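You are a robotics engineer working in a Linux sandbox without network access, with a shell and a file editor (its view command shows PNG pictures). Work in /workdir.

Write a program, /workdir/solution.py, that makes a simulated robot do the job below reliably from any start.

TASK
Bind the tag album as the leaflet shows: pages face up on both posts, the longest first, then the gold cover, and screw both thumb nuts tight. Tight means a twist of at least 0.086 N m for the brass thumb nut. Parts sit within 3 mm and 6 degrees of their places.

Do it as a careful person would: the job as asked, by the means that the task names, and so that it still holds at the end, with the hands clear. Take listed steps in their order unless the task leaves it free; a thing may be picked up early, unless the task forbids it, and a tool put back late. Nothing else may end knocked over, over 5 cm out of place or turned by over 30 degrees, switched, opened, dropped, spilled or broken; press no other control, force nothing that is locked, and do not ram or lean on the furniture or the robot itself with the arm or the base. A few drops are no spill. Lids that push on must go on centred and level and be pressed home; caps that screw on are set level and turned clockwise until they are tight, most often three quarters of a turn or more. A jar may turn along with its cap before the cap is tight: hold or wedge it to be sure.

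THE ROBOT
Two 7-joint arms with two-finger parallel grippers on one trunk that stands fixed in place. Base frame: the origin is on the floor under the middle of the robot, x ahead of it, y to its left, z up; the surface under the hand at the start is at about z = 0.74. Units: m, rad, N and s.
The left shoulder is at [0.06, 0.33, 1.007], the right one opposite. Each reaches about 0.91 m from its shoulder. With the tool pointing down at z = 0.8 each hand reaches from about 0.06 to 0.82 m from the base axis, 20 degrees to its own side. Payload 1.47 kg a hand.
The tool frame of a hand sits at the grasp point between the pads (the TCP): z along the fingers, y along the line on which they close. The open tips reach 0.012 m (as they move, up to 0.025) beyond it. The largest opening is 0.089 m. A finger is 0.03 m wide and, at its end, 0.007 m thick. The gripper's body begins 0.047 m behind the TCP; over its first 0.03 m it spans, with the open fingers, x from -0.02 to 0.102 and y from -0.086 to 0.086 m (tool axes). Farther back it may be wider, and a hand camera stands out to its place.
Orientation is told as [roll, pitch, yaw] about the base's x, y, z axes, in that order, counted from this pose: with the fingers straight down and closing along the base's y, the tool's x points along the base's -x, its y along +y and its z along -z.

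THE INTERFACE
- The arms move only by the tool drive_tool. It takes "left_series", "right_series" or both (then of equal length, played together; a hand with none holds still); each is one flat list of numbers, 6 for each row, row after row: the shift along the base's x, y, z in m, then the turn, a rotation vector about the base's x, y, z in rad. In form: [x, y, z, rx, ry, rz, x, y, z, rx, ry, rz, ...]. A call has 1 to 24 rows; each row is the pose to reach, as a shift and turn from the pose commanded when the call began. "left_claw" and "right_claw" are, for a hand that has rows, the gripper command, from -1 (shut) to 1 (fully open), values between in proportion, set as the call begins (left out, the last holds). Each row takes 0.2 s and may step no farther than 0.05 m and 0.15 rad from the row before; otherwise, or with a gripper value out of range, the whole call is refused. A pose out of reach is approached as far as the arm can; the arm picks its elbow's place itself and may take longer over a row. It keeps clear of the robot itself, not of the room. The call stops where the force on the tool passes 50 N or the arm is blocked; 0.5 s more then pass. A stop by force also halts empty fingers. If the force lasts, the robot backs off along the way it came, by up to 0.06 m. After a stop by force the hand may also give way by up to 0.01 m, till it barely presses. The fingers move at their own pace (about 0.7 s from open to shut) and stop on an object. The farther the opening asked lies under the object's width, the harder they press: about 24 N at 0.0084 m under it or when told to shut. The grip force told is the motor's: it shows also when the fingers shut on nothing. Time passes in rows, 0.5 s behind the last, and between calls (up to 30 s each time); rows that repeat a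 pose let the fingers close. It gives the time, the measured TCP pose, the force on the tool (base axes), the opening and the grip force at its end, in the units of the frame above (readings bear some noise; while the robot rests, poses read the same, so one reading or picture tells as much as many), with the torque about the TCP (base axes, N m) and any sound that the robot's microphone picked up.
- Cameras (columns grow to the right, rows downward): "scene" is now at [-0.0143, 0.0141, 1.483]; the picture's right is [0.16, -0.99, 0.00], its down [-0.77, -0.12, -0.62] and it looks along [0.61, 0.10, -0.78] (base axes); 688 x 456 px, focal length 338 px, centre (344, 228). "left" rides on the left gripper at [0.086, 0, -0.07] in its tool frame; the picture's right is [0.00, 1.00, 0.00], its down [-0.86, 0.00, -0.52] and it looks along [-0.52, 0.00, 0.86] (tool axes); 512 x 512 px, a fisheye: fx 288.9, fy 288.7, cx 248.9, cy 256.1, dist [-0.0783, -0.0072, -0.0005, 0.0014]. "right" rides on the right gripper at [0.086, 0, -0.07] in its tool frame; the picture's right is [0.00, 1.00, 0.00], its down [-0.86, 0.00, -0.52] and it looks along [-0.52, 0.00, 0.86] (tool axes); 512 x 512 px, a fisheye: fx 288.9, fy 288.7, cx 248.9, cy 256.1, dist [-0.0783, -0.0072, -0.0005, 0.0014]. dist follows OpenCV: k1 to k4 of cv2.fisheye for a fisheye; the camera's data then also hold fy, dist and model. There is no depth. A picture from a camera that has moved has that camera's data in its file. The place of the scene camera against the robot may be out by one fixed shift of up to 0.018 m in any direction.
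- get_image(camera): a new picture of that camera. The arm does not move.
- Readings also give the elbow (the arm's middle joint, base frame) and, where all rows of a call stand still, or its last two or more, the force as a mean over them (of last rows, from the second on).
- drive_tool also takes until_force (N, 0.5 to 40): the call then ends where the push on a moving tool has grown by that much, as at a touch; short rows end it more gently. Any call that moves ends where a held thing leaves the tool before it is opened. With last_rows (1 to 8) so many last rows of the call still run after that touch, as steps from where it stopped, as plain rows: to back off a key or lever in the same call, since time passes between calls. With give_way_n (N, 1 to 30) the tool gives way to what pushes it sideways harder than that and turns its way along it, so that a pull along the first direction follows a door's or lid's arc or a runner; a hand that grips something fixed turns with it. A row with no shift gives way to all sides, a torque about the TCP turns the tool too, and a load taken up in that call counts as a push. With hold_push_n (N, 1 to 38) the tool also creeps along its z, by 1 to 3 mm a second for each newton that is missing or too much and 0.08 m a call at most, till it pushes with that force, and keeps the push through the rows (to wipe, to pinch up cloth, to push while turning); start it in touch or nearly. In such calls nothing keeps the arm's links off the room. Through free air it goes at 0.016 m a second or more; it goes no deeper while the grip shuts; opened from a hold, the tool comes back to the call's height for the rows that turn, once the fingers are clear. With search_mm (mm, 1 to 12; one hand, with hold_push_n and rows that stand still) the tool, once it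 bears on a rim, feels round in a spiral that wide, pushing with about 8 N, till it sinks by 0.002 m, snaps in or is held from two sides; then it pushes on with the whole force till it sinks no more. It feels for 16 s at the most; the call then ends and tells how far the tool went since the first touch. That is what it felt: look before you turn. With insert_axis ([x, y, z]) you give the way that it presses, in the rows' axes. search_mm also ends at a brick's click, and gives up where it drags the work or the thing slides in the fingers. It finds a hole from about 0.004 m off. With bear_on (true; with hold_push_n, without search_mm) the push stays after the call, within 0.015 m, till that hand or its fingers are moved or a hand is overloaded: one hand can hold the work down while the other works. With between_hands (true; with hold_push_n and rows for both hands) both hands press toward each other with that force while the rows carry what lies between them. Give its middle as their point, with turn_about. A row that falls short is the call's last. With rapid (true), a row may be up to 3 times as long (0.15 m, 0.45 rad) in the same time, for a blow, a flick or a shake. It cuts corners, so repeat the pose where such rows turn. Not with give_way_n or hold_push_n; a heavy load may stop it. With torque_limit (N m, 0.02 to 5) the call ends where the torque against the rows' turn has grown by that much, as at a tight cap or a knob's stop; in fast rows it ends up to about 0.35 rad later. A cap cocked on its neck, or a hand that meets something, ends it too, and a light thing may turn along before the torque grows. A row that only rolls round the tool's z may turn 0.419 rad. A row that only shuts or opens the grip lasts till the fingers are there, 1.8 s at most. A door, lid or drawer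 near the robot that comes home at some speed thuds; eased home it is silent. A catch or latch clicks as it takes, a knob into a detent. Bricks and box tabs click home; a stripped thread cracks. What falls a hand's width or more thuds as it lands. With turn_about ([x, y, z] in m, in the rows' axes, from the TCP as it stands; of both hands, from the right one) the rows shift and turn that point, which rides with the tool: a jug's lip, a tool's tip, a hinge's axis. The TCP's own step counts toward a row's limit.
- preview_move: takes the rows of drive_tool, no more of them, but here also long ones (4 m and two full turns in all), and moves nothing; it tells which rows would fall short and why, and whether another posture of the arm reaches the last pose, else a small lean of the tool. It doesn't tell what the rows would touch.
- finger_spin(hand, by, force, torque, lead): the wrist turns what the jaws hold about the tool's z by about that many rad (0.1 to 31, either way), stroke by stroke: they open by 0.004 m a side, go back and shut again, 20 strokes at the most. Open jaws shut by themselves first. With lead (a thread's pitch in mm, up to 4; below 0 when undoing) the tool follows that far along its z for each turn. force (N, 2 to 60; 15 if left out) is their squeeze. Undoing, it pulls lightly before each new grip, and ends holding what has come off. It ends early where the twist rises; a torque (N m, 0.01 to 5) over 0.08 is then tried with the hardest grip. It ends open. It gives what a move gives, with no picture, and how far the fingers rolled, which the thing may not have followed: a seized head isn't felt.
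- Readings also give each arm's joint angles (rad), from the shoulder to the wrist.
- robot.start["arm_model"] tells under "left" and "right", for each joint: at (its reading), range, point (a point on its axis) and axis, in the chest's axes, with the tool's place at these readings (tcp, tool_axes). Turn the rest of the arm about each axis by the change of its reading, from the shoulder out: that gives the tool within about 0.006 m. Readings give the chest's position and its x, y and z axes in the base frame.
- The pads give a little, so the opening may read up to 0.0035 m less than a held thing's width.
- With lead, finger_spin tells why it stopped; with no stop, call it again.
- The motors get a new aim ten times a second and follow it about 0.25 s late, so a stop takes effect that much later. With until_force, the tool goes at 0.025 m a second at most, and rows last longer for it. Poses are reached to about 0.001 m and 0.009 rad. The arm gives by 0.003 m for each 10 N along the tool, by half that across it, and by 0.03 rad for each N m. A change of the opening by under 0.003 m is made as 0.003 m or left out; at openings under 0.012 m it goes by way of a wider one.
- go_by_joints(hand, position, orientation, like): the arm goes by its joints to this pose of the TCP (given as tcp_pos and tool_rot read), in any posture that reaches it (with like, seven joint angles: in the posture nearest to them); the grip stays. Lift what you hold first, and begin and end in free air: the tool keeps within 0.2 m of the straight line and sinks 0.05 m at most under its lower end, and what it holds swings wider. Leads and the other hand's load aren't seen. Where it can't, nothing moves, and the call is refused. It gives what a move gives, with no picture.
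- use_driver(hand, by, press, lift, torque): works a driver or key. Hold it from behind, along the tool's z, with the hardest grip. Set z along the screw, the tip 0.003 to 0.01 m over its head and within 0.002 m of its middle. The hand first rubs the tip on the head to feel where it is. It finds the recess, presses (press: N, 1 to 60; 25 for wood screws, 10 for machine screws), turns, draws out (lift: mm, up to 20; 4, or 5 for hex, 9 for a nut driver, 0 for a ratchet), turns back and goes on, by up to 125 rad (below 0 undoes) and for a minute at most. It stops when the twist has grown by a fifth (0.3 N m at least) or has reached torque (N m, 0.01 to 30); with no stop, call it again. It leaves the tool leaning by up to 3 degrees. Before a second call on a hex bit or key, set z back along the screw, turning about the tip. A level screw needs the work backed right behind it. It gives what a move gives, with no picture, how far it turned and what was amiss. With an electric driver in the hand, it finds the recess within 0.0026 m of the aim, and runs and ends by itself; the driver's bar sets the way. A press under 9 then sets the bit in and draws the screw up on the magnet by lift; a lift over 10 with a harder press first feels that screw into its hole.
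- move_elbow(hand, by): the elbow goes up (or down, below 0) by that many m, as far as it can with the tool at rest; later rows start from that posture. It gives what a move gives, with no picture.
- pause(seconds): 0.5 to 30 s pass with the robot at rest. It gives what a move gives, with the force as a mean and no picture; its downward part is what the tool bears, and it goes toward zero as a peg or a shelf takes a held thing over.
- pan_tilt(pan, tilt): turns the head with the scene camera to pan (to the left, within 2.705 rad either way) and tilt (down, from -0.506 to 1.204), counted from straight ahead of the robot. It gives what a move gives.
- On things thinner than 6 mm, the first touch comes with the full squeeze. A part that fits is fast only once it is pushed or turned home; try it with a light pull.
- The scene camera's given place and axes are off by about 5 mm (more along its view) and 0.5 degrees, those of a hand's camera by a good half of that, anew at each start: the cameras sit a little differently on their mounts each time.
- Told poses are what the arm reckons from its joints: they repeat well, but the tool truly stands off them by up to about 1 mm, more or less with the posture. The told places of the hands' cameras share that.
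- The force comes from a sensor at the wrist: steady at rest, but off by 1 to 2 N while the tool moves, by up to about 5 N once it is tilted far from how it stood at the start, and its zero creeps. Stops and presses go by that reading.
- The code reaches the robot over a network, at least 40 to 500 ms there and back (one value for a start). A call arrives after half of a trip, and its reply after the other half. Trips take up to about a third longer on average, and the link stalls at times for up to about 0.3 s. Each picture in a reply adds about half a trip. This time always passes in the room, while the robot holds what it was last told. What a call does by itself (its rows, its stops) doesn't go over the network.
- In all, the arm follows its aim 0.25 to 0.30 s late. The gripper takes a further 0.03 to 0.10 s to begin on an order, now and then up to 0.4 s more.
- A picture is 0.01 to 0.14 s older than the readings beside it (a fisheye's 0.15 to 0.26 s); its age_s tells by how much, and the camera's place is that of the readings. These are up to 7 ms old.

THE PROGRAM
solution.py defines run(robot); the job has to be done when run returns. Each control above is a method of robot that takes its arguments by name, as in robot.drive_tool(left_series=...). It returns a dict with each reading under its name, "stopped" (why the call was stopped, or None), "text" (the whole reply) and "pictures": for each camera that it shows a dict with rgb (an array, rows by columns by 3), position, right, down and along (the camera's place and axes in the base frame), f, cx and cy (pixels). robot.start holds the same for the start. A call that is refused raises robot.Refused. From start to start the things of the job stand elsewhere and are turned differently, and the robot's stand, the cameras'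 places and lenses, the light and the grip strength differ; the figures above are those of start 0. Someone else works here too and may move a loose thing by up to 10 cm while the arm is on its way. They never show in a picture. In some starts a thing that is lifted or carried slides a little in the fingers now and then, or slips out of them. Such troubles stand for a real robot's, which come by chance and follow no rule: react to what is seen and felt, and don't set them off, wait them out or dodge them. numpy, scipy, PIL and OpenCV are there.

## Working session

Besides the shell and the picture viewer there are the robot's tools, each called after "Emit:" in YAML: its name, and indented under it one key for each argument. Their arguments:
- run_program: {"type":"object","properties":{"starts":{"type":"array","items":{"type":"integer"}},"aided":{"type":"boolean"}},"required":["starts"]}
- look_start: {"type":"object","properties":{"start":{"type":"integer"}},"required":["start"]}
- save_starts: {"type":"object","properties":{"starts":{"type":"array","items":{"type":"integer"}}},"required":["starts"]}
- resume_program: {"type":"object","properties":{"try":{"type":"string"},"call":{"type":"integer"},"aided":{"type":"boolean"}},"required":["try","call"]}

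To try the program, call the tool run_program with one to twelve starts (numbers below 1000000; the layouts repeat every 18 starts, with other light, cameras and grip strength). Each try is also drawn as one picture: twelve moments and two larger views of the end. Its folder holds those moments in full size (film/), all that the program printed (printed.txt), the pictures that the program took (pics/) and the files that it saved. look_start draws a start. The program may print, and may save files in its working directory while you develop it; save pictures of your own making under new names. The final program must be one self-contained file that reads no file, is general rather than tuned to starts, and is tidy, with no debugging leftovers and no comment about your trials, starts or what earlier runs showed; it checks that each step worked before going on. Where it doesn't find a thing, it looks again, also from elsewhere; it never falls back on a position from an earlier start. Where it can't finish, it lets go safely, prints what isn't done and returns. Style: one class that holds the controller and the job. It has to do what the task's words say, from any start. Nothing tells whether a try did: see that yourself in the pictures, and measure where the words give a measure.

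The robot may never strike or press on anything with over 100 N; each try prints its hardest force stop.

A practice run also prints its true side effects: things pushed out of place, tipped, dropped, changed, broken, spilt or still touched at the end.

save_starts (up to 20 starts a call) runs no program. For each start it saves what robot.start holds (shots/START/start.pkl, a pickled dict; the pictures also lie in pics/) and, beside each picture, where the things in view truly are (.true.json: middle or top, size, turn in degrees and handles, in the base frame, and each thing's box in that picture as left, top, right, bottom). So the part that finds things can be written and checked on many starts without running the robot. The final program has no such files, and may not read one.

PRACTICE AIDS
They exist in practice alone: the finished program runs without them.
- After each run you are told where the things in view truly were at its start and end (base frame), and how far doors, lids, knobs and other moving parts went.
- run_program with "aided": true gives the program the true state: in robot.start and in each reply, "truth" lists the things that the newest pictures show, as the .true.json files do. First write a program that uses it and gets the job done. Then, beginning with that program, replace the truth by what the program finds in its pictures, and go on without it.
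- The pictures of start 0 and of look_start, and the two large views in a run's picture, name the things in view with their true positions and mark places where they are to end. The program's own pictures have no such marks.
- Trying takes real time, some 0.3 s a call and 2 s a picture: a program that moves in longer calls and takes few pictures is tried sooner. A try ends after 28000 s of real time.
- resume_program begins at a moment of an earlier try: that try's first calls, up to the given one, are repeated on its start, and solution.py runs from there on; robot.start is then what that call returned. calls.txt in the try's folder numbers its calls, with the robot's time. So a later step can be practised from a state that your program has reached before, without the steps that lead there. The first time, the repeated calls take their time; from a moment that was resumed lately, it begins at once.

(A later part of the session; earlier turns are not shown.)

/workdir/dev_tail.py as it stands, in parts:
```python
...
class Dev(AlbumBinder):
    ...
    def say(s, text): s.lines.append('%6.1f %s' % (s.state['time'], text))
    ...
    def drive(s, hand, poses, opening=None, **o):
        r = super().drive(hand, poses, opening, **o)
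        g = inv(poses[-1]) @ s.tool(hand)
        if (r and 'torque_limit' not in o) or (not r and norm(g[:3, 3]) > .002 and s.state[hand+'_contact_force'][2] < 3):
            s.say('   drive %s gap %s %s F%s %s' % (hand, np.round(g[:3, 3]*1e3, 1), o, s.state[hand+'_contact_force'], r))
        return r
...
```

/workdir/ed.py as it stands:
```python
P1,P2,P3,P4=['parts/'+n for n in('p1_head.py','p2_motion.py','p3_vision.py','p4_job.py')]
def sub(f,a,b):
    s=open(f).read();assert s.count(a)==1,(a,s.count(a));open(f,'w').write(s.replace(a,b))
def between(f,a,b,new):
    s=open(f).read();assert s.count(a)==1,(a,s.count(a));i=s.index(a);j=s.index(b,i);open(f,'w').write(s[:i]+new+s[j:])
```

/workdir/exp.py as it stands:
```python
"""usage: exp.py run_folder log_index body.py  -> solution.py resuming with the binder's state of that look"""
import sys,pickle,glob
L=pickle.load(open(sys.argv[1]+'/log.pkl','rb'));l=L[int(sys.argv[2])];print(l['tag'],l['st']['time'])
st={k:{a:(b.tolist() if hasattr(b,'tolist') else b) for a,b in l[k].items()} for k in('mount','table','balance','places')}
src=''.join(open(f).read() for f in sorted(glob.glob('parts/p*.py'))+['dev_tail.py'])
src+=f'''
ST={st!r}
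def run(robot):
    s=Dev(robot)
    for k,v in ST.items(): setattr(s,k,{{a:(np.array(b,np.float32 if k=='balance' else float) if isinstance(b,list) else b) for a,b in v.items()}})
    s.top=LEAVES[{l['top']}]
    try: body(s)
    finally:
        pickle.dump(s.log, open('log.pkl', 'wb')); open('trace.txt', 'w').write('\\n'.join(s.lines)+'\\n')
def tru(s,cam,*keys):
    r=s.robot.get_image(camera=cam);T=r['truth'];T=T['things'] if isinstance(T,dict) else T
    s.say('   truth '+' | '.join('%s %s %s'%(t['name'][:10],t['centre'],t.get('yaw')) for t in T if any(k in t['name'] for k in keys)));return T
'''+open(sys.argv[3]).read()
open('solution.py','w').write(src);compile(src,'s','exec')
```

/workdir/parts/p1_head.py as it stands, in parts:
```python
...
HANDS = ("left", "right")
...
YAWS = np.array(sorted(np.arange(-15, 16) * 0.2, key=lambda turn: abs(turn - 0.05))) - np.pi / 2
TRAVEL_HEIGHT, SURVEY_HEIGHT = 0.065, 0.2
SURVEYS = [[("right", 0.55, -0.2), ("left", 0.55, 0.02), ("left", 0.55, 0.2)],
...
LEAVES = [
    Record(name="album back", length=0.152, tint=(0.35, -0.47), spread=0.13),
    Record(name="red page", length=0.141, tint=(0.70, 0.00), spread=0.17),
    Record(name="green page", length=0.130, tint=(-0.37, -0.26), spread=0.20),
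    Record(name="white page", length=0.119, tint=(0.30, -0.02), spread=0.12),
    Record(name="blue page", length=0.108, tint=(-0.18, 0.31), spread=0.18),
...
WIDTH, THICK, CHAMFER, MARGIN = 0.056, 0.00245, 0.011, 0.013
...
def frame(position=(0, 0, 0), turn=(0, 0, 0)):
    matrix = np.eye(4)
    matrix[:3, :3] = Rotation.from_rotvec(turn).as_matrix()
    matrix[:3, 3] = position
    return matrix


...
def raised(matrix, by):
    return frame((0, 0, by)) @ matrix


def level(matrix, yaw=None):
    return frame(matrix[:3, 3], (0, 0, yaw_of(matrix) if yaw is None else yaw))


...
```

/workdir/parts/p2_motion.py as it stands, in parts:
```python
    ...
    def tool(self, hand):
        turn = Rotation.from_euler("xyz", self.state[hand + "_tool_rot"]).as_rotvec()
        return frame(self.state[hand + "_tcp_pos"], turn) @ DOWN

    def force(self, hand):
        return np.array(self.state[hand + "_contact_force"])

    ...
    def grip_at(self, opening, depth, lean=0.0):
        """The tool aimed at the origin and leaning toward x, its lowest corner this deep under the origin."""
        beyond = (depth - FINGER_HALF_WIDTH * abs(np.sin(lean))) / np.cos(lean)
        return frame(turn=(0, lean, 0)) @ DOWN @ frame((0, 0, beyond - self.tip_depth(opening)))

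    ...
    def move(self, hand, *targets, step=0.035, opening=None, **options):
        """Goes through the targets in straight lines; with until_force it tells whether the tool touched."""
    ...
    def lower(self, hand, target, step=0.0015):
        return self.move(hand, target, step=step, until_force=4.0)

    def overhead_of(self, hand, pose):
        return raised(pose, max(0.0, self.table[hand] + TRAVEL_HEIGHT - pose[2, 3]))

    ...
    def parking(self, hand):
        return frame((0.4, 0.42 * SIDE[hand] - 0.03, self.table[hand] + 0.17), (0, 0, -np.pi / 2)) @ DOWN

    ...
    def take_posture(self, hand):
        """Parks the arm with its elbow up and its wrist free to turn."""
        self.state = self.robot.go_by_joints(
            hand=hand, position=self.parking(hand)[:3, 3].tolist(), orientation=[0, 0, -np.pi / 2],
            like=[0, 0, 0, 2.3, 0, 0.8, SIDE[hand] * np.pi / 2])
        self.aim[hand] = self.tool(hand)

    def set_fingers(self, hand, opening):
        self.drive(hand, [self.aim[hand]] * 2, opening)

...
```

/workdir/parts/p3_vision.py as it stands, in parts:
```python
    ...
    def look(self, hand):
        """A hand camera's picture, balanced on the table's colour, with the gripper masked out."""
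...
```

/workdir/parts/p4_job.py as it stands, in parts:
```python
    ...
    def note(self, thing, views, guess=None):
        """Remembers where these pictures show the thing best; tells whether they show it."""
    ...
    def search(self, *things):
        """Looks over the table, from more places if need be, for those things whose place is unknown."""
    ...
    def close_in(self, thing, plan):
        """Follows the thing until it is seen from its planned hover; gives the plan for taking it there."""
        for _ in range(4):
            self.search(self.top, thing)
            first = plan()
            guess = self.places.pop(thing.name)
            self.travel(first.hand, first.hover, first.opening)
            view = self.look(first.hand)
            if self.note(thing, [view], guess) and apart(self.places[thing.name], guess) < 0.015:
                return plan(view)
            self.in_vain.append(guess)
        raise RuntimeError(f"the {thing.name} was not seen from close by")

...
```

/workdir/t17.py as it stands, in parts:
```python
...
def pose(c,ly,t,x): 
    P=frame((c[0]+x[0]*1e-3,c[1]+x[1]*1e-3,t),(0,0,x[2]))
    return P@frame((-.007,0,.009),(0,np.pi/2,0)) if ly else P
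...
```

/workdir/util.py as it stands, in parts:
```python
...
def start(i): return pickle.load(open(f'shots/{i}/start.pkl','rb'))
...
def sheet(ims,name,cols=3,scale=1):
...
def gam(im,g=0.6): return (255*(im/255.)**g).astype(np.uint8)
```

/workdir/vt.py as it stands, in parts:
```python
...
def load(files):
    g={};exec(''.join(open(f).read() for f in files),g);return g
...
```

```bash
cd /workdir && for s in 0 1 3 5 6 11; do echo "== $s"; awk '/DROP/{on=1} on&&/DROP|truth|take|took|SETBACK|FAILED|slid|after/{print} /after/{on=0}' runs/016_start$s/trace.txt | sed -E 's/ +/ /g; s/\| F\[[^]]*\] Tz[-0-9.]+//; s/brass thum/nut/g' | cut -c1-130 | awk '/took/{printf " %s %s",$4,$5;next} /SETBACK/{printf " **%s %s %s %s", $2,$4,$5,$6;next} {printf "\n%s",$0}'; echo; done
```

```text
== 0

 129.7 DROP red album at 6/11
 129.7 truth album back [0.605, 0.097, 0.751] -59.0 tilt 0 | red album [0.589, 0.002, 0.743] -73.0 tilt 2 **#15 injected drop 
 154.3 take red page left x0.057 lean 0.00 w0.0561 g18
 163.2 slid [ 0.11 -0.17 -1.06] mm [-0. 0. 0.4] deg  w0.0541 g9  **#20 the left arm
 191.0 take red page left x0.045 lean 0.00 w0.0561 g18
 199.5 slid [ 0.32 0.59 -0.76] mm [-1. -0.1 -0.3] deg  w0.0561 g18 
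 210.5 after [-0.59 -0.14 0.66] mm [-0.4 0.2 0.2] deg  w0.0643 g0 
 331.4 DROP gold album at 6/11
 331.4 truth album back [0.602, 0.095, 0.751] -60.0 tilt 0 | gold album [0.615, -0.001, 0.751] -75.0 tilt 14 **#44 injected drop 
 360.3 take gold cover right x0.030 lean 0.00 w0.0561 g18
 369.1 slid [-0.15 0.14 0.39] mm [ 0.3 0.7 -0.1] deg  w0.0561 g18 
 378.4 after [-0.11 0.17 0.34] mm [-0.7 0.6 0.1] deg  w0.0639 g0 
 414.9 DROP nut at 6/8
 414.9 truth album back [0.602, 0.095, 0.751] -60.0 tilt 0 | nut [0.39, 0.074, 0.747] 51.0 tilt 0 | nut [0.552, 0.091, 0.747] -147
 442.6 take thumb nut left x0.000 lean 0.00 w0.0180 g24
 450.1 truth nut [0.39, 0.074, 0.747] 51.0 tilt 0 | nut [0.552, 0.091, 0.747] -147.0 tilt 0
 454.1 DROP nut at 4/15
 454.1 truth album back [0.602, 0.095, 0.751] -60.0 tilt 0 | nut [0.39, 0.074, 0.747] 51.0 tilt 0 | nut [0.524, 0.078, 0.749] -15.
 482.8 take thumb nut left x0.000 lean 0.00 w0.0180 g24
 488.9 truth nut [0.39, 0.074, 0.747] 51.0 tilt 0 | nut [0.524, 0.078, 0.749] -15.0 tilt 90
== 1

 190.6 DROP white album at 9/11
 190.6 truth album back [0.57, 0.098, 0.751] -95.0 tilt 0 | white albu [0.561, 0.093, 0.749] -95.0 tilt 0 **#23 injected drop 
 218.7 take white page left x0.046 lean 0.00 **#27 the grasp missed
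 254.4 take white page left x0.035 lean 0.00 **#31 the grasp missed
 289.7 take white page left x0.058 lean 0.00 w0.0560 g19
 298.7 slid [ 0.1 0.06 -0.58] mm [-0.4 -0.2 0.1] deg  w0.0560 g19 
 309.3 after [-0.25 -0.5 -0.05] mm [-0.3 0. 0.3] deg  w0.0640 g0 
 355.8 DROP pink album at 0/11
 355.8 truth album back [0.569, 0.098, 0.751] -95.0 tilt 0 | pink album [0.573, 0.257, 0.757] -91.0 tilt 0 **#43 injected drop 
 382.5 take pink page left x0.036 lean 0.00 w0.0560 g19
 393.6 slid [-0.4 -0.11 -3.84] mm [ 0.3 0.3 -0. ] deg  w0.0560 g18 
 404.8 after [ 0.02 -0.36 0.14] mm [-0.2 0.1 0.2] deg  w0.0640 g0 
 471.1 DROP nut at 4/5
 471.1 truth 
 503.1 take thumb nut right x0.000 lean 0.00 w0.0176 g28
 527.5 take thumb nut left x0.000 lean 0.00 w0.0176 g28
 534.0 truth 
 538.5 DROP nut at 4/5
 538.5 truth 
 566.0 take thumb nut left TIP x0.006 lean 0.00 w0.0180 g28
 596.4 take thumb nut left TIP x0.006 lean 0.00 **#68 something is in
 632.8 take thumb nut left TIP x0.006 lean 0.00 **#72 something is in
 669.1 take thumb nut left TIP x0.006 lean 0.00 **#76 something is in
 705.4 take thumb nut left TIP x0.006 lean 0.00 **#80 something is in
 741.3 take thumb nut left x0.000 lean 0.00 w0.0180 g28
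 747.4 truth 
== 3

 202.5 DROP white album at 5/10
 202.5 truth album back [0.585, 0.019, 0.751] -102.0 tilt 0 | white albu [0.545, 0.059, 0.753] -95.0 tilt 6 **#23 injected drop 
 232.7 take white page left x0.046 lean 0.00 w0.0561 g19
 242.6 slid [ 0.21 0.01 -1.09] mm [-0. -0.4 0.1] deg  w0.0561 g18 
 254.8 after [-0.01 0.25 0.43] mm [-0.4 0.1 -0. ] deg  w0.0640 g0 
 275.8 DROP blue album at 9/12
 275.8 truth album back [0.582, 0.018, 0.751] -105.0 tilt 0 | blue album [0.599, -0.031, 0.75] -107.0 tilt 10 **#31 injected drop 
 308.1 take blue page right x0.041 lean 0.00 w0.0561 g18
 318.4 slid [ 0.02 0.25 -0.6 ] mm [-0.8 -0.4 -0. ] deg  w0.0561 g19 
 330.2 after [-0.22 0.08 -0.09] mm [0.1 0.6 0.3] deg  w0.0640 g0 
 428.9 DROP nut at 4/7
 428.9 truth album back [0.582, 0.018, 0.751] -105.0 tilt 0 | nut [0.581, 0.067, 0.764] 119.0 tilt 0 | nut [0.513, 0.029, 0.747] -
 459.6 take thumb nut left x0.000 lean 0.00 w0.0175 g28
 466.1 truth nut [0.581, 0.067, 0.764] 119.0 tilt 0 | nut [0.513, 0.029, 0.747] -119.0 tilt 0
 471.6 DROP nut at 5/6
 471.6 truth album back [0.582, 0.018, 0.751] -105.0 tilt 0 | nut [0.581, 0.067, 0.764] 119.0 tilt 0 | nut [0.555, 0.086, 0.749] -
 502.2 take thumb nut left TIP x0.006 lean 0.00 **#58 something is in
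 534.8 take thumb nut left TIP x0.006 lean 0.00 **#62 something is in
 569.1 take thumb nut left TIP x0.006 lean 0.00 **#66 something is in
 601.0 take thumb nut left TIP x0.006 lean 0.00 **#70 something is in
 633.5 take thumb nut left TIP x0.006 lean 0.00 **#74 something is in
 665.5 take thumb nut left TIP x0.006 lean 0.00 **#78 something is in
 670.2 FAILED nut
== 5

 205.1 DROP blue album at 1/9
 205.1 truth album back [0.61, 0.007, 0.751] -82.0 tilt 0 | blue album [0.616, -0.139, 0.755] -89.0 tilt 15 **#27 injected drop 
 233.0 take blue page right x0.041 lean 0.00 **#31 something is in
 330.5 take blue page right x0.029 lean 0.00 **#43 the grasp missed
 443.4 take blue page right x0.053 lean 0.00 **#56 the grasp missed
 477.7 take blue page right x0.041 lean 0.00 **#60 the grasp missed
 515.8 take blue page right x0.041 lean 0.00 **#65 the grasp missed
 522.9 FAILED blue page
 547.3 take thumb nut left x0.007 lean 0.30 w0.0175 g27 **#69 the left arm
 584.3 take thumb nut left x0.000 lean 0.00 w0.0175 g27
 589.9 truth nut [0.667, 0.124, 0.749] -43.0 tilt 90 | nut [0.504, 0.031, 0.747] -162.0 tilt 0
 593.5 DROP nut at 3/5
 593.5 truth album back [0.61, 0.007, 0.751] -82.0 tilt 0 | nut [0.667, 0.124, 0.749] -43.0 tilt 90 | nut [0.548, 0.108, 0.749] 58
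 620.2 take thumb nut left TIP x0.006 lean 0.00 w0.0175 g27
 668.9 take thumb nut left TIP x0.006 lean 0.00 **#82 something is in
 696.2 take thumb nut left TIP x0.006 lean 0.00 **#86 something is in
 726.6 take thumb nut left TIP x0.006 lean 0.00 **#91 something is in
 756.3 take thumb nut left TIP x0.006 lean 0.00 **#96 something is in
 785.6 take thumb nut left TIP x0.006 lean 0.00 **#101 something is in
 815.8 take thumb nut left TIP x0.006 lean 0.00 **#106 something is in
 822.9 FAILED nut
== 6

 195.4 DROP green album at 8/10
 195.4 truth album back [0.621, -0.135, 0.751] -93.0 tilt 0 | green albu [0.628, -0.14, 0.755] -94.0 tilt 8 **#27 injected drop 
 222.0 take green page right x0.052 lean 0.00 w0.0560 g18
 230.1 slid [ 0.33 -0.47 0.42] mm [-1.2 -0.1 -0.1] deg  w0.0560 g19 
 240.0 after [-0.22 0.49 -0.22] mm [-0. 0.2 -0.2] deg  w0.0888 g0 
 312.1 DROP pink album at 6/8
 312.1 truth album back [0.621, -0.135, 0.751] -93.0 tilt 0 | pink album [0.62, -0.124, 0.754] -94.0 tilt 0 **#43 injected drop 
 342.6 take pink page right x0.036 lean 0.00 **#47 the grasp missed
 374.1 take pink page right x0.024 lean 0.00 **#51 the grasp missed
 406.2 take pink page right x0.048 lean 0.00 **#55 the grasp missed
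 438.0 take pink page right x0.036 lean 0.00 **#59 the grasp missed
 470.1 take pink page right x0.036 lean 0.00 **#63 the grasp missed
 475.7 FAILED pink page
 500.2 take thumb nut left x0.000 lean 0.00 w0.0175 g28
 506.9 truth nut [0.709, -0.131, 0.747] -128.0 tilt 0 | nut [0.509, -0.206, 0.747] -148.0 tilt 1
== 11

 165.1 DROP green album at 8/11
 165.1 truth album back [0.602, 0.001, 0.751] -71.0 tilt 0 | green albu [0.633, 0.009, 0.753] -76.0 tilt 12 **#19 injected drop 
 203.2 take green page right x0.052 lean 0.00 **#24 the grasp missed
 236.8 take green page right x0.040 lean 0.00 **#28 the grasp missed
 270.9 take green page right x0.064 lean 0.00 **#32 the grasp missed
 305.3 take green page right x0.052 lean 0.00 **#36 the grasp missed
 339.8 take green page right x0.052 lean 0.00 **#40 something is in
 344.6 FAILED green page
 367.1 take thumb nut left x0.007 lean 0.30 w0.0180 g28
 395.4 take thumb nut left x0.000 lean 0.00 w0.0176 g28
 401.3 truth nut [0.475, 0.053, 0.747] -32.0 tilt 0
 405.3 DROP nut at 4/6
 405.3 truth album back [0.609, 0.003, 0.751] -73.0 tilt 0 | nut [0.501, 0.03, 0.747] -155.0 tilt 0 | nut [0.717, 0.171, 0.763] -1
 434.0 take thumb nut left x0.000 lean 0.00 w0.0180 g28
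 439.8 truth nut [0.501, 0.03, 0.747] -155.0 tilt 1
 443.1 DROP nut at 1/6
 443.1 truth album back [0.609, 0.003, 0.751] -73.0 tilt 0 | nut [0.481, 0.072, 0.749] -4.0 tilt 86 | nut [0.717, 0.171, 0.763] -1
 471.0 take thumb nut left TIP x0.006 lean 0.00 w0.0176 g28
 499.8 take thumb nut left x0.000 lean 0.00 w0.0176 g28
 505.6 truth nut [0.508, -0.009, 0.747] -11.0 tilt 0
```

```bash
cd /workdir && export OMP_NUM_THREADS=1 OPENBLAS_NUM_THREADS=1
cat > show.py <<'E'
from vt import *
ims=[]
for a in sys.argv[1:]:
    r,i=a.split('#');l=pickle.load(open(f'runs/{r}/log.pkl','rb'))[int(i)];ims.append(gam(l['pic']['rgb'][20:420,56:456],.75))
sheet(ims,'show',3)
E
python3 show.py 016_start1#68 016_start3#58 016_start5#82 016_start5#31 016_start11#40 016_start6#47
grep -h " slid" runs/01[0-4]*/trace.txt | sed -E 's/.*slid \[([^]]*)\] mm \[([^]]*)\].*/\1 \2/' | awk '{n++; if($3<-2||$1>2||$1<-2||$5>3||$5<-3)print} END{print n" carries"}'
```

```text
 0.3   0.29 -2.03 -0.2 -0.5 -0.2
 0.3  -0.05 -2.05  1.5  0.5 -0. 
164 carries
```

View /workdir/my/show.png

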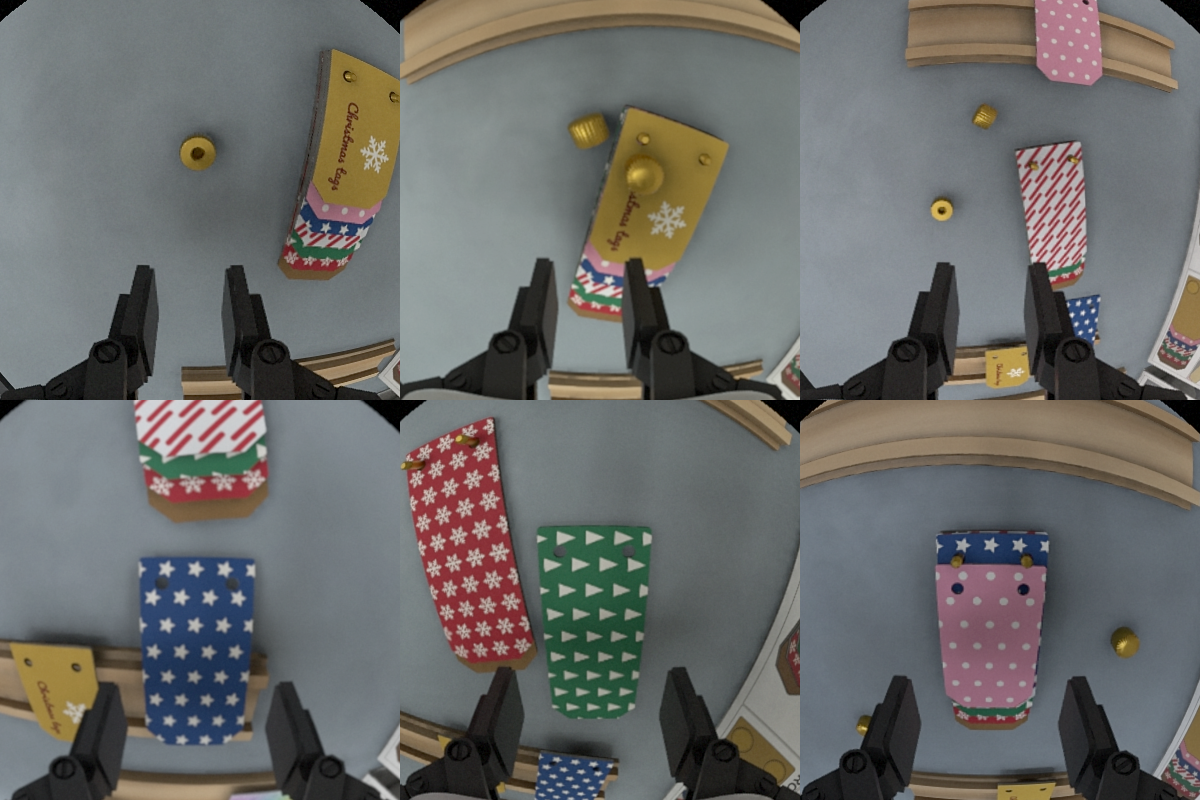

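```bash
cd /workdir && awk '$1>565&&$1<640' runs/016_start1/trace.txt | cut -c1-150; awk '$1>620&&$1<700' runs/016_start5/trace.txt | cut -c1-150; python3 - <<'E'
import pickle
for s,I in((1,(64,65,66,67,68,72,84)),(5,(77,78,79,80,81,82))):
  L=pickle.load(open(f'/workdir/runs/016_start{s}/log.pkl','rb'))
  for i in I:
    if i<len(L): l=L[i];print(s,i,l['st']['time'],l['st']['left_tcp_pos'],l['st']['left_tool_rot'],l['st']['left_joint angles'],l['st']['left_elbow'])
from util import *
m=start(0)['arm_model']['left'];print({k:v for k,v in m.items() if k=='range'} or m)
E
```

```text
 566.0 #67 note thumb nut (array([0.4942, 0.1857, 0.7401]), array([74.5,  0. ]))
 566.0 take thumb nut left TIP x0.006 lean 0.00
 577.6 took None | F[-0.4, -0.5, 0.1] Tz0.02 w0.0180 g28 
 596.4 #68 note thumb nut (array([0.4819, 0.1111, 0.7401]), array([0., 0.]))
 596.4 take thumb nut left TIP x0.006 lean 0.00
 602.8    drive left gap [ 1.5  1.7 -0.8] {} F[0.0, -0.6, -0.4] None
 603.7    drive left gap [1.7 1.9 0. ] {} F[0.0, -0.5, -0.2] None
 604.8    drive left gap [  1.4   2.7 -15. ] {'until_force': 4.0} F[-0.1, -0.5, -0.3] None
 604.8 #68 SETBACK something is in the way at the thumb nut
 621.7    drive left gap [ 35.6 -14.8   3. ] {} F[0.0, -0.6, -0.2] None
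 626.6 #71 note thumb nut (array([0.4807, 0.1105, 0.7401]), array([0., 0.]))
 632.8 #72 note thumb nut (array([0.4816, 0.1115, 0.7401]), array([0., 0.]))
 632.8 take thumb nut left TIP x0.006 lean 0.00
 639.1    drive left gap [ 2.   1.  -0.2] {} F[-0.1, -0.6, -0.3] None
 620.2 #77 note thumb nut (array([0.6666, 0.123 , 0.7396]), array([45.8,  0. ]))
 620.2 take thumb nut left TIP x0.006 lean 0.00
 631.7 took None | F[0.2, -0.4, 0.0] Tz0.02 w0.0175 g27 
 643.5    drive left gap [ 13.4 -14.5   4. ] {} F[0.9, -0.6, -1.3] None
 644.3    drive left gap [38.2  1.5  8. ] {} F[0.8, -1.0, -1.6] None
 645.4 #78 note thumb nut False
 646.8    drive left gap [-327.   105.    91.9] {} F[0.6, -1.0, -1.3] None
 648.0    drive left gap [-327.7  103.4   90.2] {} F[0.7, -1.4, -1.3] None
 659.9    drive left gap [ 4.2 -5.2 11.9] {} F[0.4, -0.2, -1.2] None
 660.7    drive left gap [ 4.2 -5.2 11.7] {} F[0.3, -0.3, -0.4] None
 663.0    drive left gap [-126.9   -5.3    8.5] {} F[0.5, -0.1, -0.5] None
 664.1 #81 note thumb nut (array([0.5096, 0.0347, 0.7396]), array([0., 0.]))
 667.6    drive left gap [ 66.2  21.2 -74.6] {} F[0.0, -0.5, -0.3] None
 668.9 #82 note thumb nut (array([0.5095, 0.0346, 0.7396]), array([0., 0.]))
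 668.9 take thumb nut left TIP x0.006 lean 0.00
 672.4    drive left gap [ -1.2 -13.7 -57.9] {} F[0.1, -0.4, -0.5] None
 673.9    drive left gap [ -9.1 -10.4 -58. ] {} F[0.3, -0.4, -0.2] None
 675.5    drive left gap [ -0.5  -8.8 -50.7] {'until_force': 4.0} F[0.4, -0.4, -0.7] None
 677.1    drive left gap [ -5.9  -4.5 -50.5] {'until_force': 4.0} F[0.6, -0.6, -0.4] None
 677.1 #82 SETBACK something is in the way at the thumb nut
 680.3    drive left gap [-95.7  31.4  24.2] {} F[0.3, -0.3, -0.3] None
 688.6    drive left gap [161.8 -72.   32.5] {} F[0.5, -0.6, -0.5] None
 691.0    drive left gap [-11.3 -48.7  22.1] {} F[0.2, -0.5, -0.4] None
 692.0 #85 note thumb nut (array([0.5484, 0.1083, 0.7396]), array([149.,   0.]))
 695.2    drive left gap [101.7 -35.3 -72.2] {} F[0.4, 0.0, -0.7] None
 696.2 #86 note thumb nut (array([0.5486, 0.1082, 0.7396]), array([149.,   0.]))
 696.2 take thumb nut left TIP x0.006 lean 0.00
1 64 548.2 [0.4001, 0.3894, 0.91] [0.004, -0.004, -1.574] [-0.262, -0.354, 0.084, 2.567, 0.04, 0.925, 1.36] [0.01, 0.3121, 1.2999]
1 65 556.1 [0.5501, 0.0201, 0.94] [0.003, 0.0, -1.571] [0.183, 0.424, 0.466, 1.609, -0.206, 1.154, 2.265] [0.216, 0.277, 1.2551]
1 66 560.0 [0.5499, 0.2002, 0.9404] [0.003, 0.0, -1.573] [-0.084, 0.154, 0.361, 1.944, -0.063, 1.051, 1.874] [0.1548, 0.3189, 1.2887]
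1 67 566.0 [0.494, 0.1265, 0.8185] [0.001, 0.0, -1.571] [0.007, 0.278, 0.44, 2.189, -0.182, 0.707, 2.14] [0.1861, 0.3069, 1.2761]
1 68 596.4 [0.478, 0.0614, 0.8184] [-0.002, 0.002, -1.574] [-0.066, 1.178, 1.293, 1.466, 2.002, -1.36, -0.276] [0.3389, 0.2981, 1.1061]
1 72 632.8 [0.4804, 0.0507, 0.8181] [0.0, 0.0, -1.571] [0.164, 0.929, 0.798, 1.354, 2.459, -1.14, -0.529] [0.307, 0.2512, 1.1531]
1 84 741.3 [0.4806, 0.0497, 0.8184] [0.005, 0.002, -1.571] [0.173, 0.925, 0.789, 1.353, 2.463, -1.136, -0.529] [0.3059, 0.2491, 1.1539]
5 77 620.2 [0.6665, 0.0638, 0.8181] [0.0, 0.0, -1.569] [-2.227, -1.014, 2.297, 1.227, 0.745, 1.211, 1.635] [0.2539, 0.142, 1.1321]
5 78 645.4 [0.5142, 0.0251, 0.8094] [0.881, 1.117, -2.847] [-2.48, -0.393, 3.053, 2.464, 3.065, 1.007, -2.724] [0.1901, 0.2351, 1.258]
5 79 651.8 [0.5036, 0.062, 0.8193] [0.882, 0.918, -2.781] [-2.409, -0.265, 2.925, 2.52, 2.978, 0.822, -2.485] [0.161, 0.2538, 1.2763]
5 80 661.8 [0.5448, 0.0242, 0.9279] [0.194, 0.047, -1.637] [-2.478, -0.911, 3.042, 0.785, 3.079, -1.306, -1.023] [0.2709, 0.172, 1.145]
5 81 664.1 [0.5448, 0.0729, 0.9308] [0.164, 0.065, -1.611] [-2.539, -0.787, 3.035, 0.993, 3.079, -1.25, -1.068] [0.265, 0.1961, 1.177]
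5 82 668.9 [0.5306, 0.0408, 0.8927] [0.141, 0.075, -1.6] [-2.475, -0.871, 3.035, 0.965, 3.079, -1.23, -0.986] [0.2661, 0.1749, 1.156]
{'range': [[-3.05433, 3.05433], [-2.02458, 2.05949], [-3.05433, 3.05433], [-0.05236, 3.15905], [-3.05433, 3.05433], [-1.65806, 3.10669], [-3.05433, 3.05433]]}
```

```bash
cd /workdir && python3 - <<'E'
from ed import *
sub(P2,'''        """Parks the arm with its elbow up and its wrist free to turn."""
''','''        """Parks the arm with its elbow up and its wrist free to turn."""
        self.move(hand, self.overhead_of(hand, self.aim[hand], PARKING_HEIGHT))
''')
sub(P2,'''    def overhead_of(self, hand, pose):
        return raised(pose, max(0.0, self.table[hand] + TRAVEL_HEIGHT - pose[2, 3]))''','''    def overhead_of(self, hand, pose, height=TRAVEL_HEIGHT):
        return raised(pose, max(0.0, self.table[hand] + height - pose[2, 3]))''')
sub(P2,'self.table[hand] + 0.17)','self.table[hand] + PARKING_HEIGHT)')
sub(P1,'TRAVEL_HEIGHT, SURVEY_HEIGHT = 0.065, 0.2','TRAVEL_HEIGHT, PARKING_HEIGHT, SURVEY_HEIGHT = 0.065, 0.17, 0.2')
sub(P2,'''    def set_fingers(''','''    def unwind(self):
        """Gives an arm its usual posture back if it has wound itself out of it."""
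        for hand in HANDS:
            joints = self.state[hand + "_joint angles"]
            if np.abs(joints[0:5:2]).max() > 1.8 or joints[5] < 0:
                self.take_posture(hand)

    def set_fingers(''')
sub(P4,'''            self.search(self.top, thing)
''','''            self.unwind()
            self.search(self.top, thing)
''')
import pickle,glob,numpy as np
for h in('left','right'):
    J=np.array([l['st'][h+'_joint angles'] for r in glob.glob('runs/014_*/log.pkl') for l in pickle.load(open(r,'rb'))])
    print(h,J.min(0),J.max(0),(np.abs(J[:,0:5:2]).max(1)>1.8).sum(),len(J))
E
cat > e5.py <<'E'
def body(s):
    H='right';leaf=LEAVES[LEAVES.index(s.top)+1];v=s.look(H);s.note(leaf,[v]);P=s.places[leaf.name];tru(s,H,leaf.name.split()[0]+' alb','back')
    mid=frame((leaf.length/2-MARGIN,0,0));s.say('face z %.4f table %.4f'%((P@mid)[2,3],s.table[H]))
    for d in (.0015,.002,.0025,.003,.0035,.004,.0045,.005):
        T=P@mid@s.grip_at(WIDTH,d);s.move(H,raised(T,.016),opening=.065);t=s.lower(H,T,.003);f0=s.force(H)[2];z=s.tool(H)[2,3]-T[2,3]
        s.set_fingers(H,WIDTH-.004);st=s.state
        s.say('d %.4f touch %s dz %.4f F %.1f -> w %.4f g %.0f F %s'%(d,t,z,f0,st[H+'_width'],st[H+'_grasp_force'],st[H+'_contact_force']))
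        if st[H+'_width']>.0535:
            s.drive(H,[raised(s.aim[H],.005)]*12);s.say('   up w %.4f %s'%(s.state[H+'_width'],s.state['stopped']));tru(s,H,leaf.name.split()[0]+' alb',s.top.name.split()[0]+' alb');s.move(H,T)
        s.set_fingers(H,.065)
E
sed -i "s/'%s %s %s'%(t\['name'\]\[:10\],t\['centre'\],t.get('yaw'))/'%s %s %s %s'%(t['name'][:10],t['centre'],t.get('yaw'),t.get('tilt'))/" exp.py
python3 exp.py runs/016_start11 28 e5.py; grep -E " 23[5-8]\.[0-9] " runs/016_start11/calls.txt;  grep -E " 34[1-4]\.[0-9] " runs/016_start6/calls.txt; grep -E " 6(3[5-9]|4[0-5])\.[0-9] " runs/016_start5/calls.txt
```

```text
left [-0.621 -0.374 -0.347  0.792 -0.66   0.478 -0.778] [0.785 1.14  0.97  2.571 0.489 1.438 2.805] 0 631
right [-0.473 -1.098 -2.339  0.806 -0.848  0.513 -2.367] [2.937 1.11  0.374 2.621 0.764 1.335 1.763] 3 631
bind/close_in 236.8
114 235.7 s drive_tool
115 236.8 s pause
116 237.0 s get_image
194 341.5 s drive_tool
195 342.6 s pause
196 342.6 s get_image
197 344.7 s drive_tool
340 635.7 s drive_tool
341 638.1 s drive_tool
342 639.3 s drive_tool
343 640.5 s drive_tool
344 643.5 s drive_tool
345 644.3 s drive_tool
346 645.4 s pause
347 645.4 s get_image
```

Emit:
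resume_program:
  try: "016_start11"
  call: 114
  aided: true

```text
start 11: the program ran to its end; ended at 283 s after 35 calls; force stops 0; side effects: album red is still touched; picture: runs/017_start11/film.png
truly, at the start (base frame, m): album back middle [0.602, 0.001, 0.751], turned -71.0 degrees; red album page middle [0.518, -0.178, 0.757], turned -92.0 degrees; green album page middle [0.732, 0.147, 0.757], turned -100.0 degrees; white album page middle [0.563, 0.178, 0.757], turned -100.0 degrees; blue album page middle [0.69, -0.183, 0.757], turned -92.0 degrees; pink album page middle [0.648, 0.162, 0.757], turned -100.0 degrees; gold album cover middle [0.604, -0.181, 0.757], turned -92.0 degrees; brass thumb nut middle [0.474, 0.054, 0.747], turned -32.0 degrees; brass thumb nut middle [0.831, 0.218, 0.747], turned -27.0 degrees; page rest middle [0.604, -0.181, 0.748], turned -92.0 degrees; white joy topper middle [0.555, -0.34, 0.765], turned -90.0 degrees; rainbow trimmings board middle [0.64, -0.34, 0.751], turned -90.0 degrees; page rest middle [0.648, 0.162, 0.748], turned -100.0 degrees; thick rainbow tag middle [0.705, -0.307, 0.763], turned -90.0 degrees; berry sprig middle [0.685, -0.379, 0.765], turned -90.0 degrees
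truly, at the end (base frame, m): album back middle [0.622, 0.009, 0.751], turned -81.0 degrees; red album page middle [0.621, 0.014, 0.744], turned -81.0 degrees; green album page middle [0.694, -0.034, 0.741], turned -80.0 degrees; white album page middle [0.563, 0.178, 0.757], turned -100.0 degrees; blue album page middle [0.69, -0.183, 0.757], turned -92.0 degrees; pink album page middle [0.648, 0.162, 0.757], turned -100.0 degrees; gold album cover middle [0.604, -0.181, 0.757], turned -92.0 degrees; brass thumb nut middle [0.474, 0.054, 0.747], turned -32.0 degrees; brass thumb nut middle [0.831, 0.218, 0.747], turned -27.0 degrees; page rest middle [0.604, -0.181, 0.748], turned -92.0 degrees; page rest middle [0.648, 0.162, 0.748], turned -100.0 degrees; album leaflet middle [0.895, -0.063, 0.873], turned -89.0 degrees; thick rainbow tag middle [0.705, -0.307, 0.763], turned -90.0 degrees; rainbow trimmings board middle [0.64, -0.34, 0.751], turned -90.0 degrees; white joy topper middle [0.555, -0.34, 0.765], turned -90.0 degrees; berry sprig middle [0.685, -0.379, 0.765], turned -90.0 degrees
```

```bash
cd /workdir && grep -v "drive right" runs/017_start11/trace.txt | cut -c1-150; python3 exp.py runs/016_start6 47 e5.py
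```

```text
 236.8 #0 note green page (array([0.6752, 0.0146, 0.7421]), array([-81.4,   0.2]))
 236.8    truth album back [0.603, 0.002, 0.751] -72.0 0 | green albu [0.683, -0.037, 0.741] -81.0 0
 236.8 face z 0.7419 table 0.7398
 242.7 d 0.0015 touch False dz 0.0021 F 3.4 -> w 0.0528 g 1 F [0.0, 0.4, 3.6]
 248.1 d 0.0020 touch False dz 0.0002 F 0.4 -> w 0.0520 g 0 F [-0.7, -0.3, 4.3]
 254.0 d 0.0025 touch True dz 0.0033 F 1.2 -> w 0.0524 g 1 F [-0.1, 0.2, 3.1]
 259.5 d 0.0030 touch True dz 0.0040 F 1.2 -> w 0.0528 g 0 F [-0.1, 0.3, 2.8]
 265.0 d 0.0035 touch True dz 0.0047 F 1.0 -> w 0.0520 g 1 F [0.0, 0.2, 3.3]
 270.5 d 0.0040 touch True dz 0.0049 F 0.9 -> w 0.0524 g 1 F [0.1, 0.1, 3.3]
 276.0 d 0.0045 touch True dz 0.0052 F 0.9 -> w 0.0524 g 0 F [0.7, 0.4, 3.0]
 281.3 d 0.0050 touch True dz 0.0057 F 0.9 -> w 0.0520 g 0 F [0.7, 0.4, 3.1]
bind/close_in 342.6
```

Emit:
resume_program:
  try: "016_start6"
  call: 194
  aided: true

```text
start 6: the program ran to its end; ended at 386 s after 35 calls; force stops 0; side effects: none; picture: runs/018_start6/film.png
truly, at the start (base frame, m): album back middle [0.621, -0.135, 0.751], turned -93.0 degrees; red album page middle [0.558, -0.318, 0.757], turned -93.0 degrees; green album page middle [0.716, 0.0, 0.757], turned -97.0 degrees; white album page middle [0.545, 0.02, 0.757], turned -97.0 degrees; blue album page middle [0.73, -0.328, 0.757], turned -93.0 degrees; pink album page middle [0.631, 0.01, 0.757], turned -97.0 degrees; gold album cover middle [0.644, -0.323, 0.757], turned -93.0 degrees; brass thumb nut middle [0.709, -0.131, 0.747], turned -128.0 degrees; brass thumb nut middle [0.51, -0.206, 0.747], turned -148.0 degrees; white joy topper middle [0.555, -0.49, 0.765], turned -90.0 degrees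; rainbow trimmings board middle [0.64, -0.49, 0.751], turned -90.0 degrees; page rest middle [0.644, -0.323, 0.748], turned -93.0 degrees; thick rainbow tag middle [0.705, -0.457, 0.763], turned -90.0 degrees; berry sprig middle [0.685, -0.53, 0.765], turned -90.0 degrees; page rest middle [0.631, 0.01, 0.748], turned -97.0 degrees; fir sprig middle [0.74, -0.529, 0.765], turned -90.0 degrees
truly, at the end (base frame, m): album back middle [0.623, -0.135, 0.751], turned -94.0 degrees; red album page middle [0.624, -0.129, 0.744], turned -93.0 degrees; green album page middle [0.625, -0.124, 0.746], turned -93.0 degrees; white album page middle [0.625, -0.118, 0.749], turned -93.0 degrees; blue album page middle [0.625, -0.113, 0.751], turned -93.0 degrees; pink album page middle [0.628, -0.124, 0.754], turned -94.0 degrees; gold album cover middle [0.644, -0.323, 0.757], turned -93.0 degrees; brass thumb nut middle [0.709, -0.131, 0.747], turned -128.0 degrees; brass thumb nut middle [0.51, -0.206, 0.747], turned -148.0 degrees; page rest middle [0.631, 0.01, 0.748], turned -97.0 degrees; page rest middle [0.644, -0.323, 0.748], turned -93.0 degrees; album leaflet middle [0.899, -0.147, 0.873], turned -86.0 degrees; thick rainbow tag middle [0.705, -0.457, 0.763], turned -90.0 degrees; rainbow trimmings board middle [0.64, -0.49, 0.751], turned -90.0 degrees; white joy topper middle [0.555, -0.49, 0.765], turned -90.0 degrees; berry sprig middle [0.685, -0.53, 0.765], turned -90.0 degrees
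```

```bash
cd /workdir && grep -v "drive right" runs/018_start6/trace.txt | cut -c1-150
```

```text
 342.6 #0 note pink page (array([ 0.622 , -0.0887,  0.7541]), array([-94.9,   1. ]))
 342.6    truth album back [0.621, -0.135, 0.751] -93.0 0 | pink album [0.62, -0.124, 0.754] -94.0 0
 342.6 face z 0.7543 table 0.7393
 347.9 d 0.0015 touch False dz 0.0001 F -0.1 -> w 0.0520 g 1 F [0.5, 0.7, 2.4]
 352.7 d 0.0020 touch False dz 0.0002 F 0.1 -> w 0.0524 g 1 F [0.9, 0.6, 1.8]
 357.7 d 0.0025 touch False dz -0.0000 F 0.0 -> w 0.0528 g 1 F [1.5, 1.0, 2.2]
 363.1 d 0.0030 touch False dz -0.0000 F -0.1 -> w 0.0524 g 1 F [1.2, 0.6, 2.5]
 368.0 d 0.0035 touch False dz 0.0003 F 0.0 -> w 0.0524 g 1 F [1.0, 0.0, 2.8]
 372.8 d 0.0040 touch False dz -0.0000 F -0.3 -> w 0.0528 g 1 F [1.2, 0.2, 3.0]
 378.8 d 0.0045 touch False dz 0.0004 F 0.4 -> w 0.0528 g 1 F [0.7, 0.2, 3.4]
 384.4 d 0.0050 touch False dz 0.0002 F -0.1 -> w 0.0512 g 0 F [-0.3, 0.0, 1.8]
```

```bash
cd /workdir && cut -c1-170 runs/018_start6/trace.txt | grep drive; cut -c1-200 runs/017_start11/trace.txt | grep drive | head -8; python3 - <<'E'
from util import *
import glob
F=sorted(glob.glob('runs/018_start6/film/*'));print(F[:3],len(F))
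E
```

```text
 368.0    drive right gap [ 0.1  1.4 -2.4] {} F[1.0, 0.0, 2.8] None
 384.4    drive right gap [ 0.3  1.  -3.7] {} F[-0.3, 0.0, 1.8] stopped in row 2 (right hand): the held thing left the tool; the commanded pose is now the measured one
 249.8    drive right gap [ 0.1  0.7 -3.4] {} F[0.1, 0.1, 0.2] None
 252.8    drive right gap [ 0.  -0.  -3.3] {'until_force': 4.0} F[-0.1, 0.0, 1.2] stopped in row 6 (right hand): the force on the tool changed by as much as was asked; the commanded pose now lies on t
 258.2    drive right gap [ 0.4  0.2 -4. ] {'until_force': 4.0} F[-0.1, 0.1, 1.2] stopped in row 6 (right hand): the force on the tool changed by as much as was asked; the commanded pose now lies on t
 259.5    drive right gap [ 0.6  0.6 -2.4] {} F[-0.1, 0.3, 2.8] None
 263.7    drive right gap [-0.5  0.4 -4.7] {'until_force': 4.0} F[0.3, 0.1, 1.0] stopped in row 6 (right hand): the force on the tool changed by as much as was asked; the commanded pose now lies on th
 269.2    drive right gap [ 0.1  0.1 -4.9] {'until_force': 4.0} F[0.0, -0.1, 0.9] stopped in row 6 (right hand): the force on the tool changed by as much as was asked; the commanded pose now lies on t
 274.8    drive right gap [ 0.6  0.4 -5.2] {'until_force': 4.0} F[-0.2, 0.0, 0.9] stopped in row 6 (right hand): the force on the tool changed by as much as was asked; the commanded pose now lies on t
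 280.1    drive right gap [-0.1  0.2 -5.7] {'until_force': 4.0} F[0.1, 0.1, 0.9] stopped in row 6 (right hand): the force on the tool changed by as much as was asked; the commanded pose now lies on th
['runs/018_start6/film/00_0s.png', 'runs/018_start6/film/01_18s.png', 'runs/018_start6/film/02_56s.png'] 12
```

View /workdir/runs/018_start6/film.png

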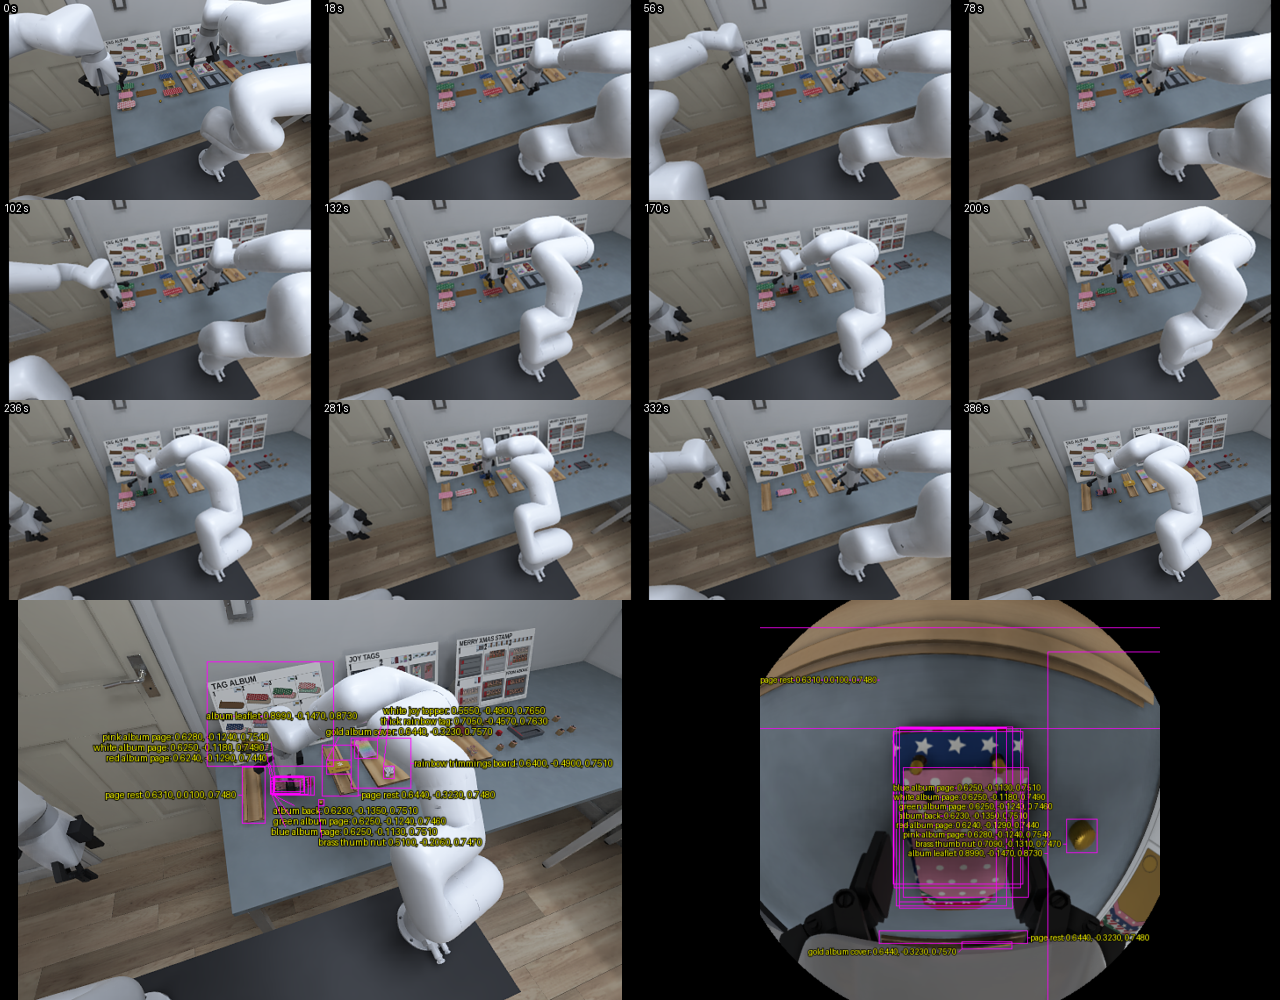

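```bash
cd /workdir && cat > e5.py <<'E'
def body(s):
    H='right';leaf=LEAVES[LEAVES.index(s.top)+1];hover=s.aim[H]
    mid=frame((leaf.length/2-MARGIN,0,0))
    for d,ws in ((.004,(.061,.0575,.0543)),(.0027,(.061,.0575,.0543)),(.0027,(.058,.052)),(.002,(.058,.052)),(.0065,(.052,))):
        s.move(H,hover,opening=.065);s.note(leaf,[s.look(H)]);P=level(s.places[leaf.name]@mid)
        T=P@s.grip_at(WIDTH,d);s.move(H,raised(T,.016));t=s.lower(H,T,.003)
        for w in (.065,*ws):
            s.set_fingers(H,w);st=s.state
            s.say('d %.4f ask %.4f -> w %.4f g %.0f F %s gap %s'%(d,w,st[H+'_width'],st[H+'_grasp_force'],st[H+'_contact_force'],np.round((s.tool(H)-T)[:3,3]*1e3,1)))
        print(st['text'][:300].replace('\n',' ; '))
        if st[H+'_width']>.055:
            s.drive(H,[raised(s.aim[H],.005)]*12);s.say('   up w %.4f %s'%(s.state[H+'_width'],s.state['stopped']));tru(s,H,leaf.name.split()[0]+' alb',s.top.name.split()[0]+' alb');s.move(H,T)
        s.set_fingers(H,.065)
E
python3 exp.py runs/016_start6 47 e5.py
```

```text
bind/close_in 342.6
```

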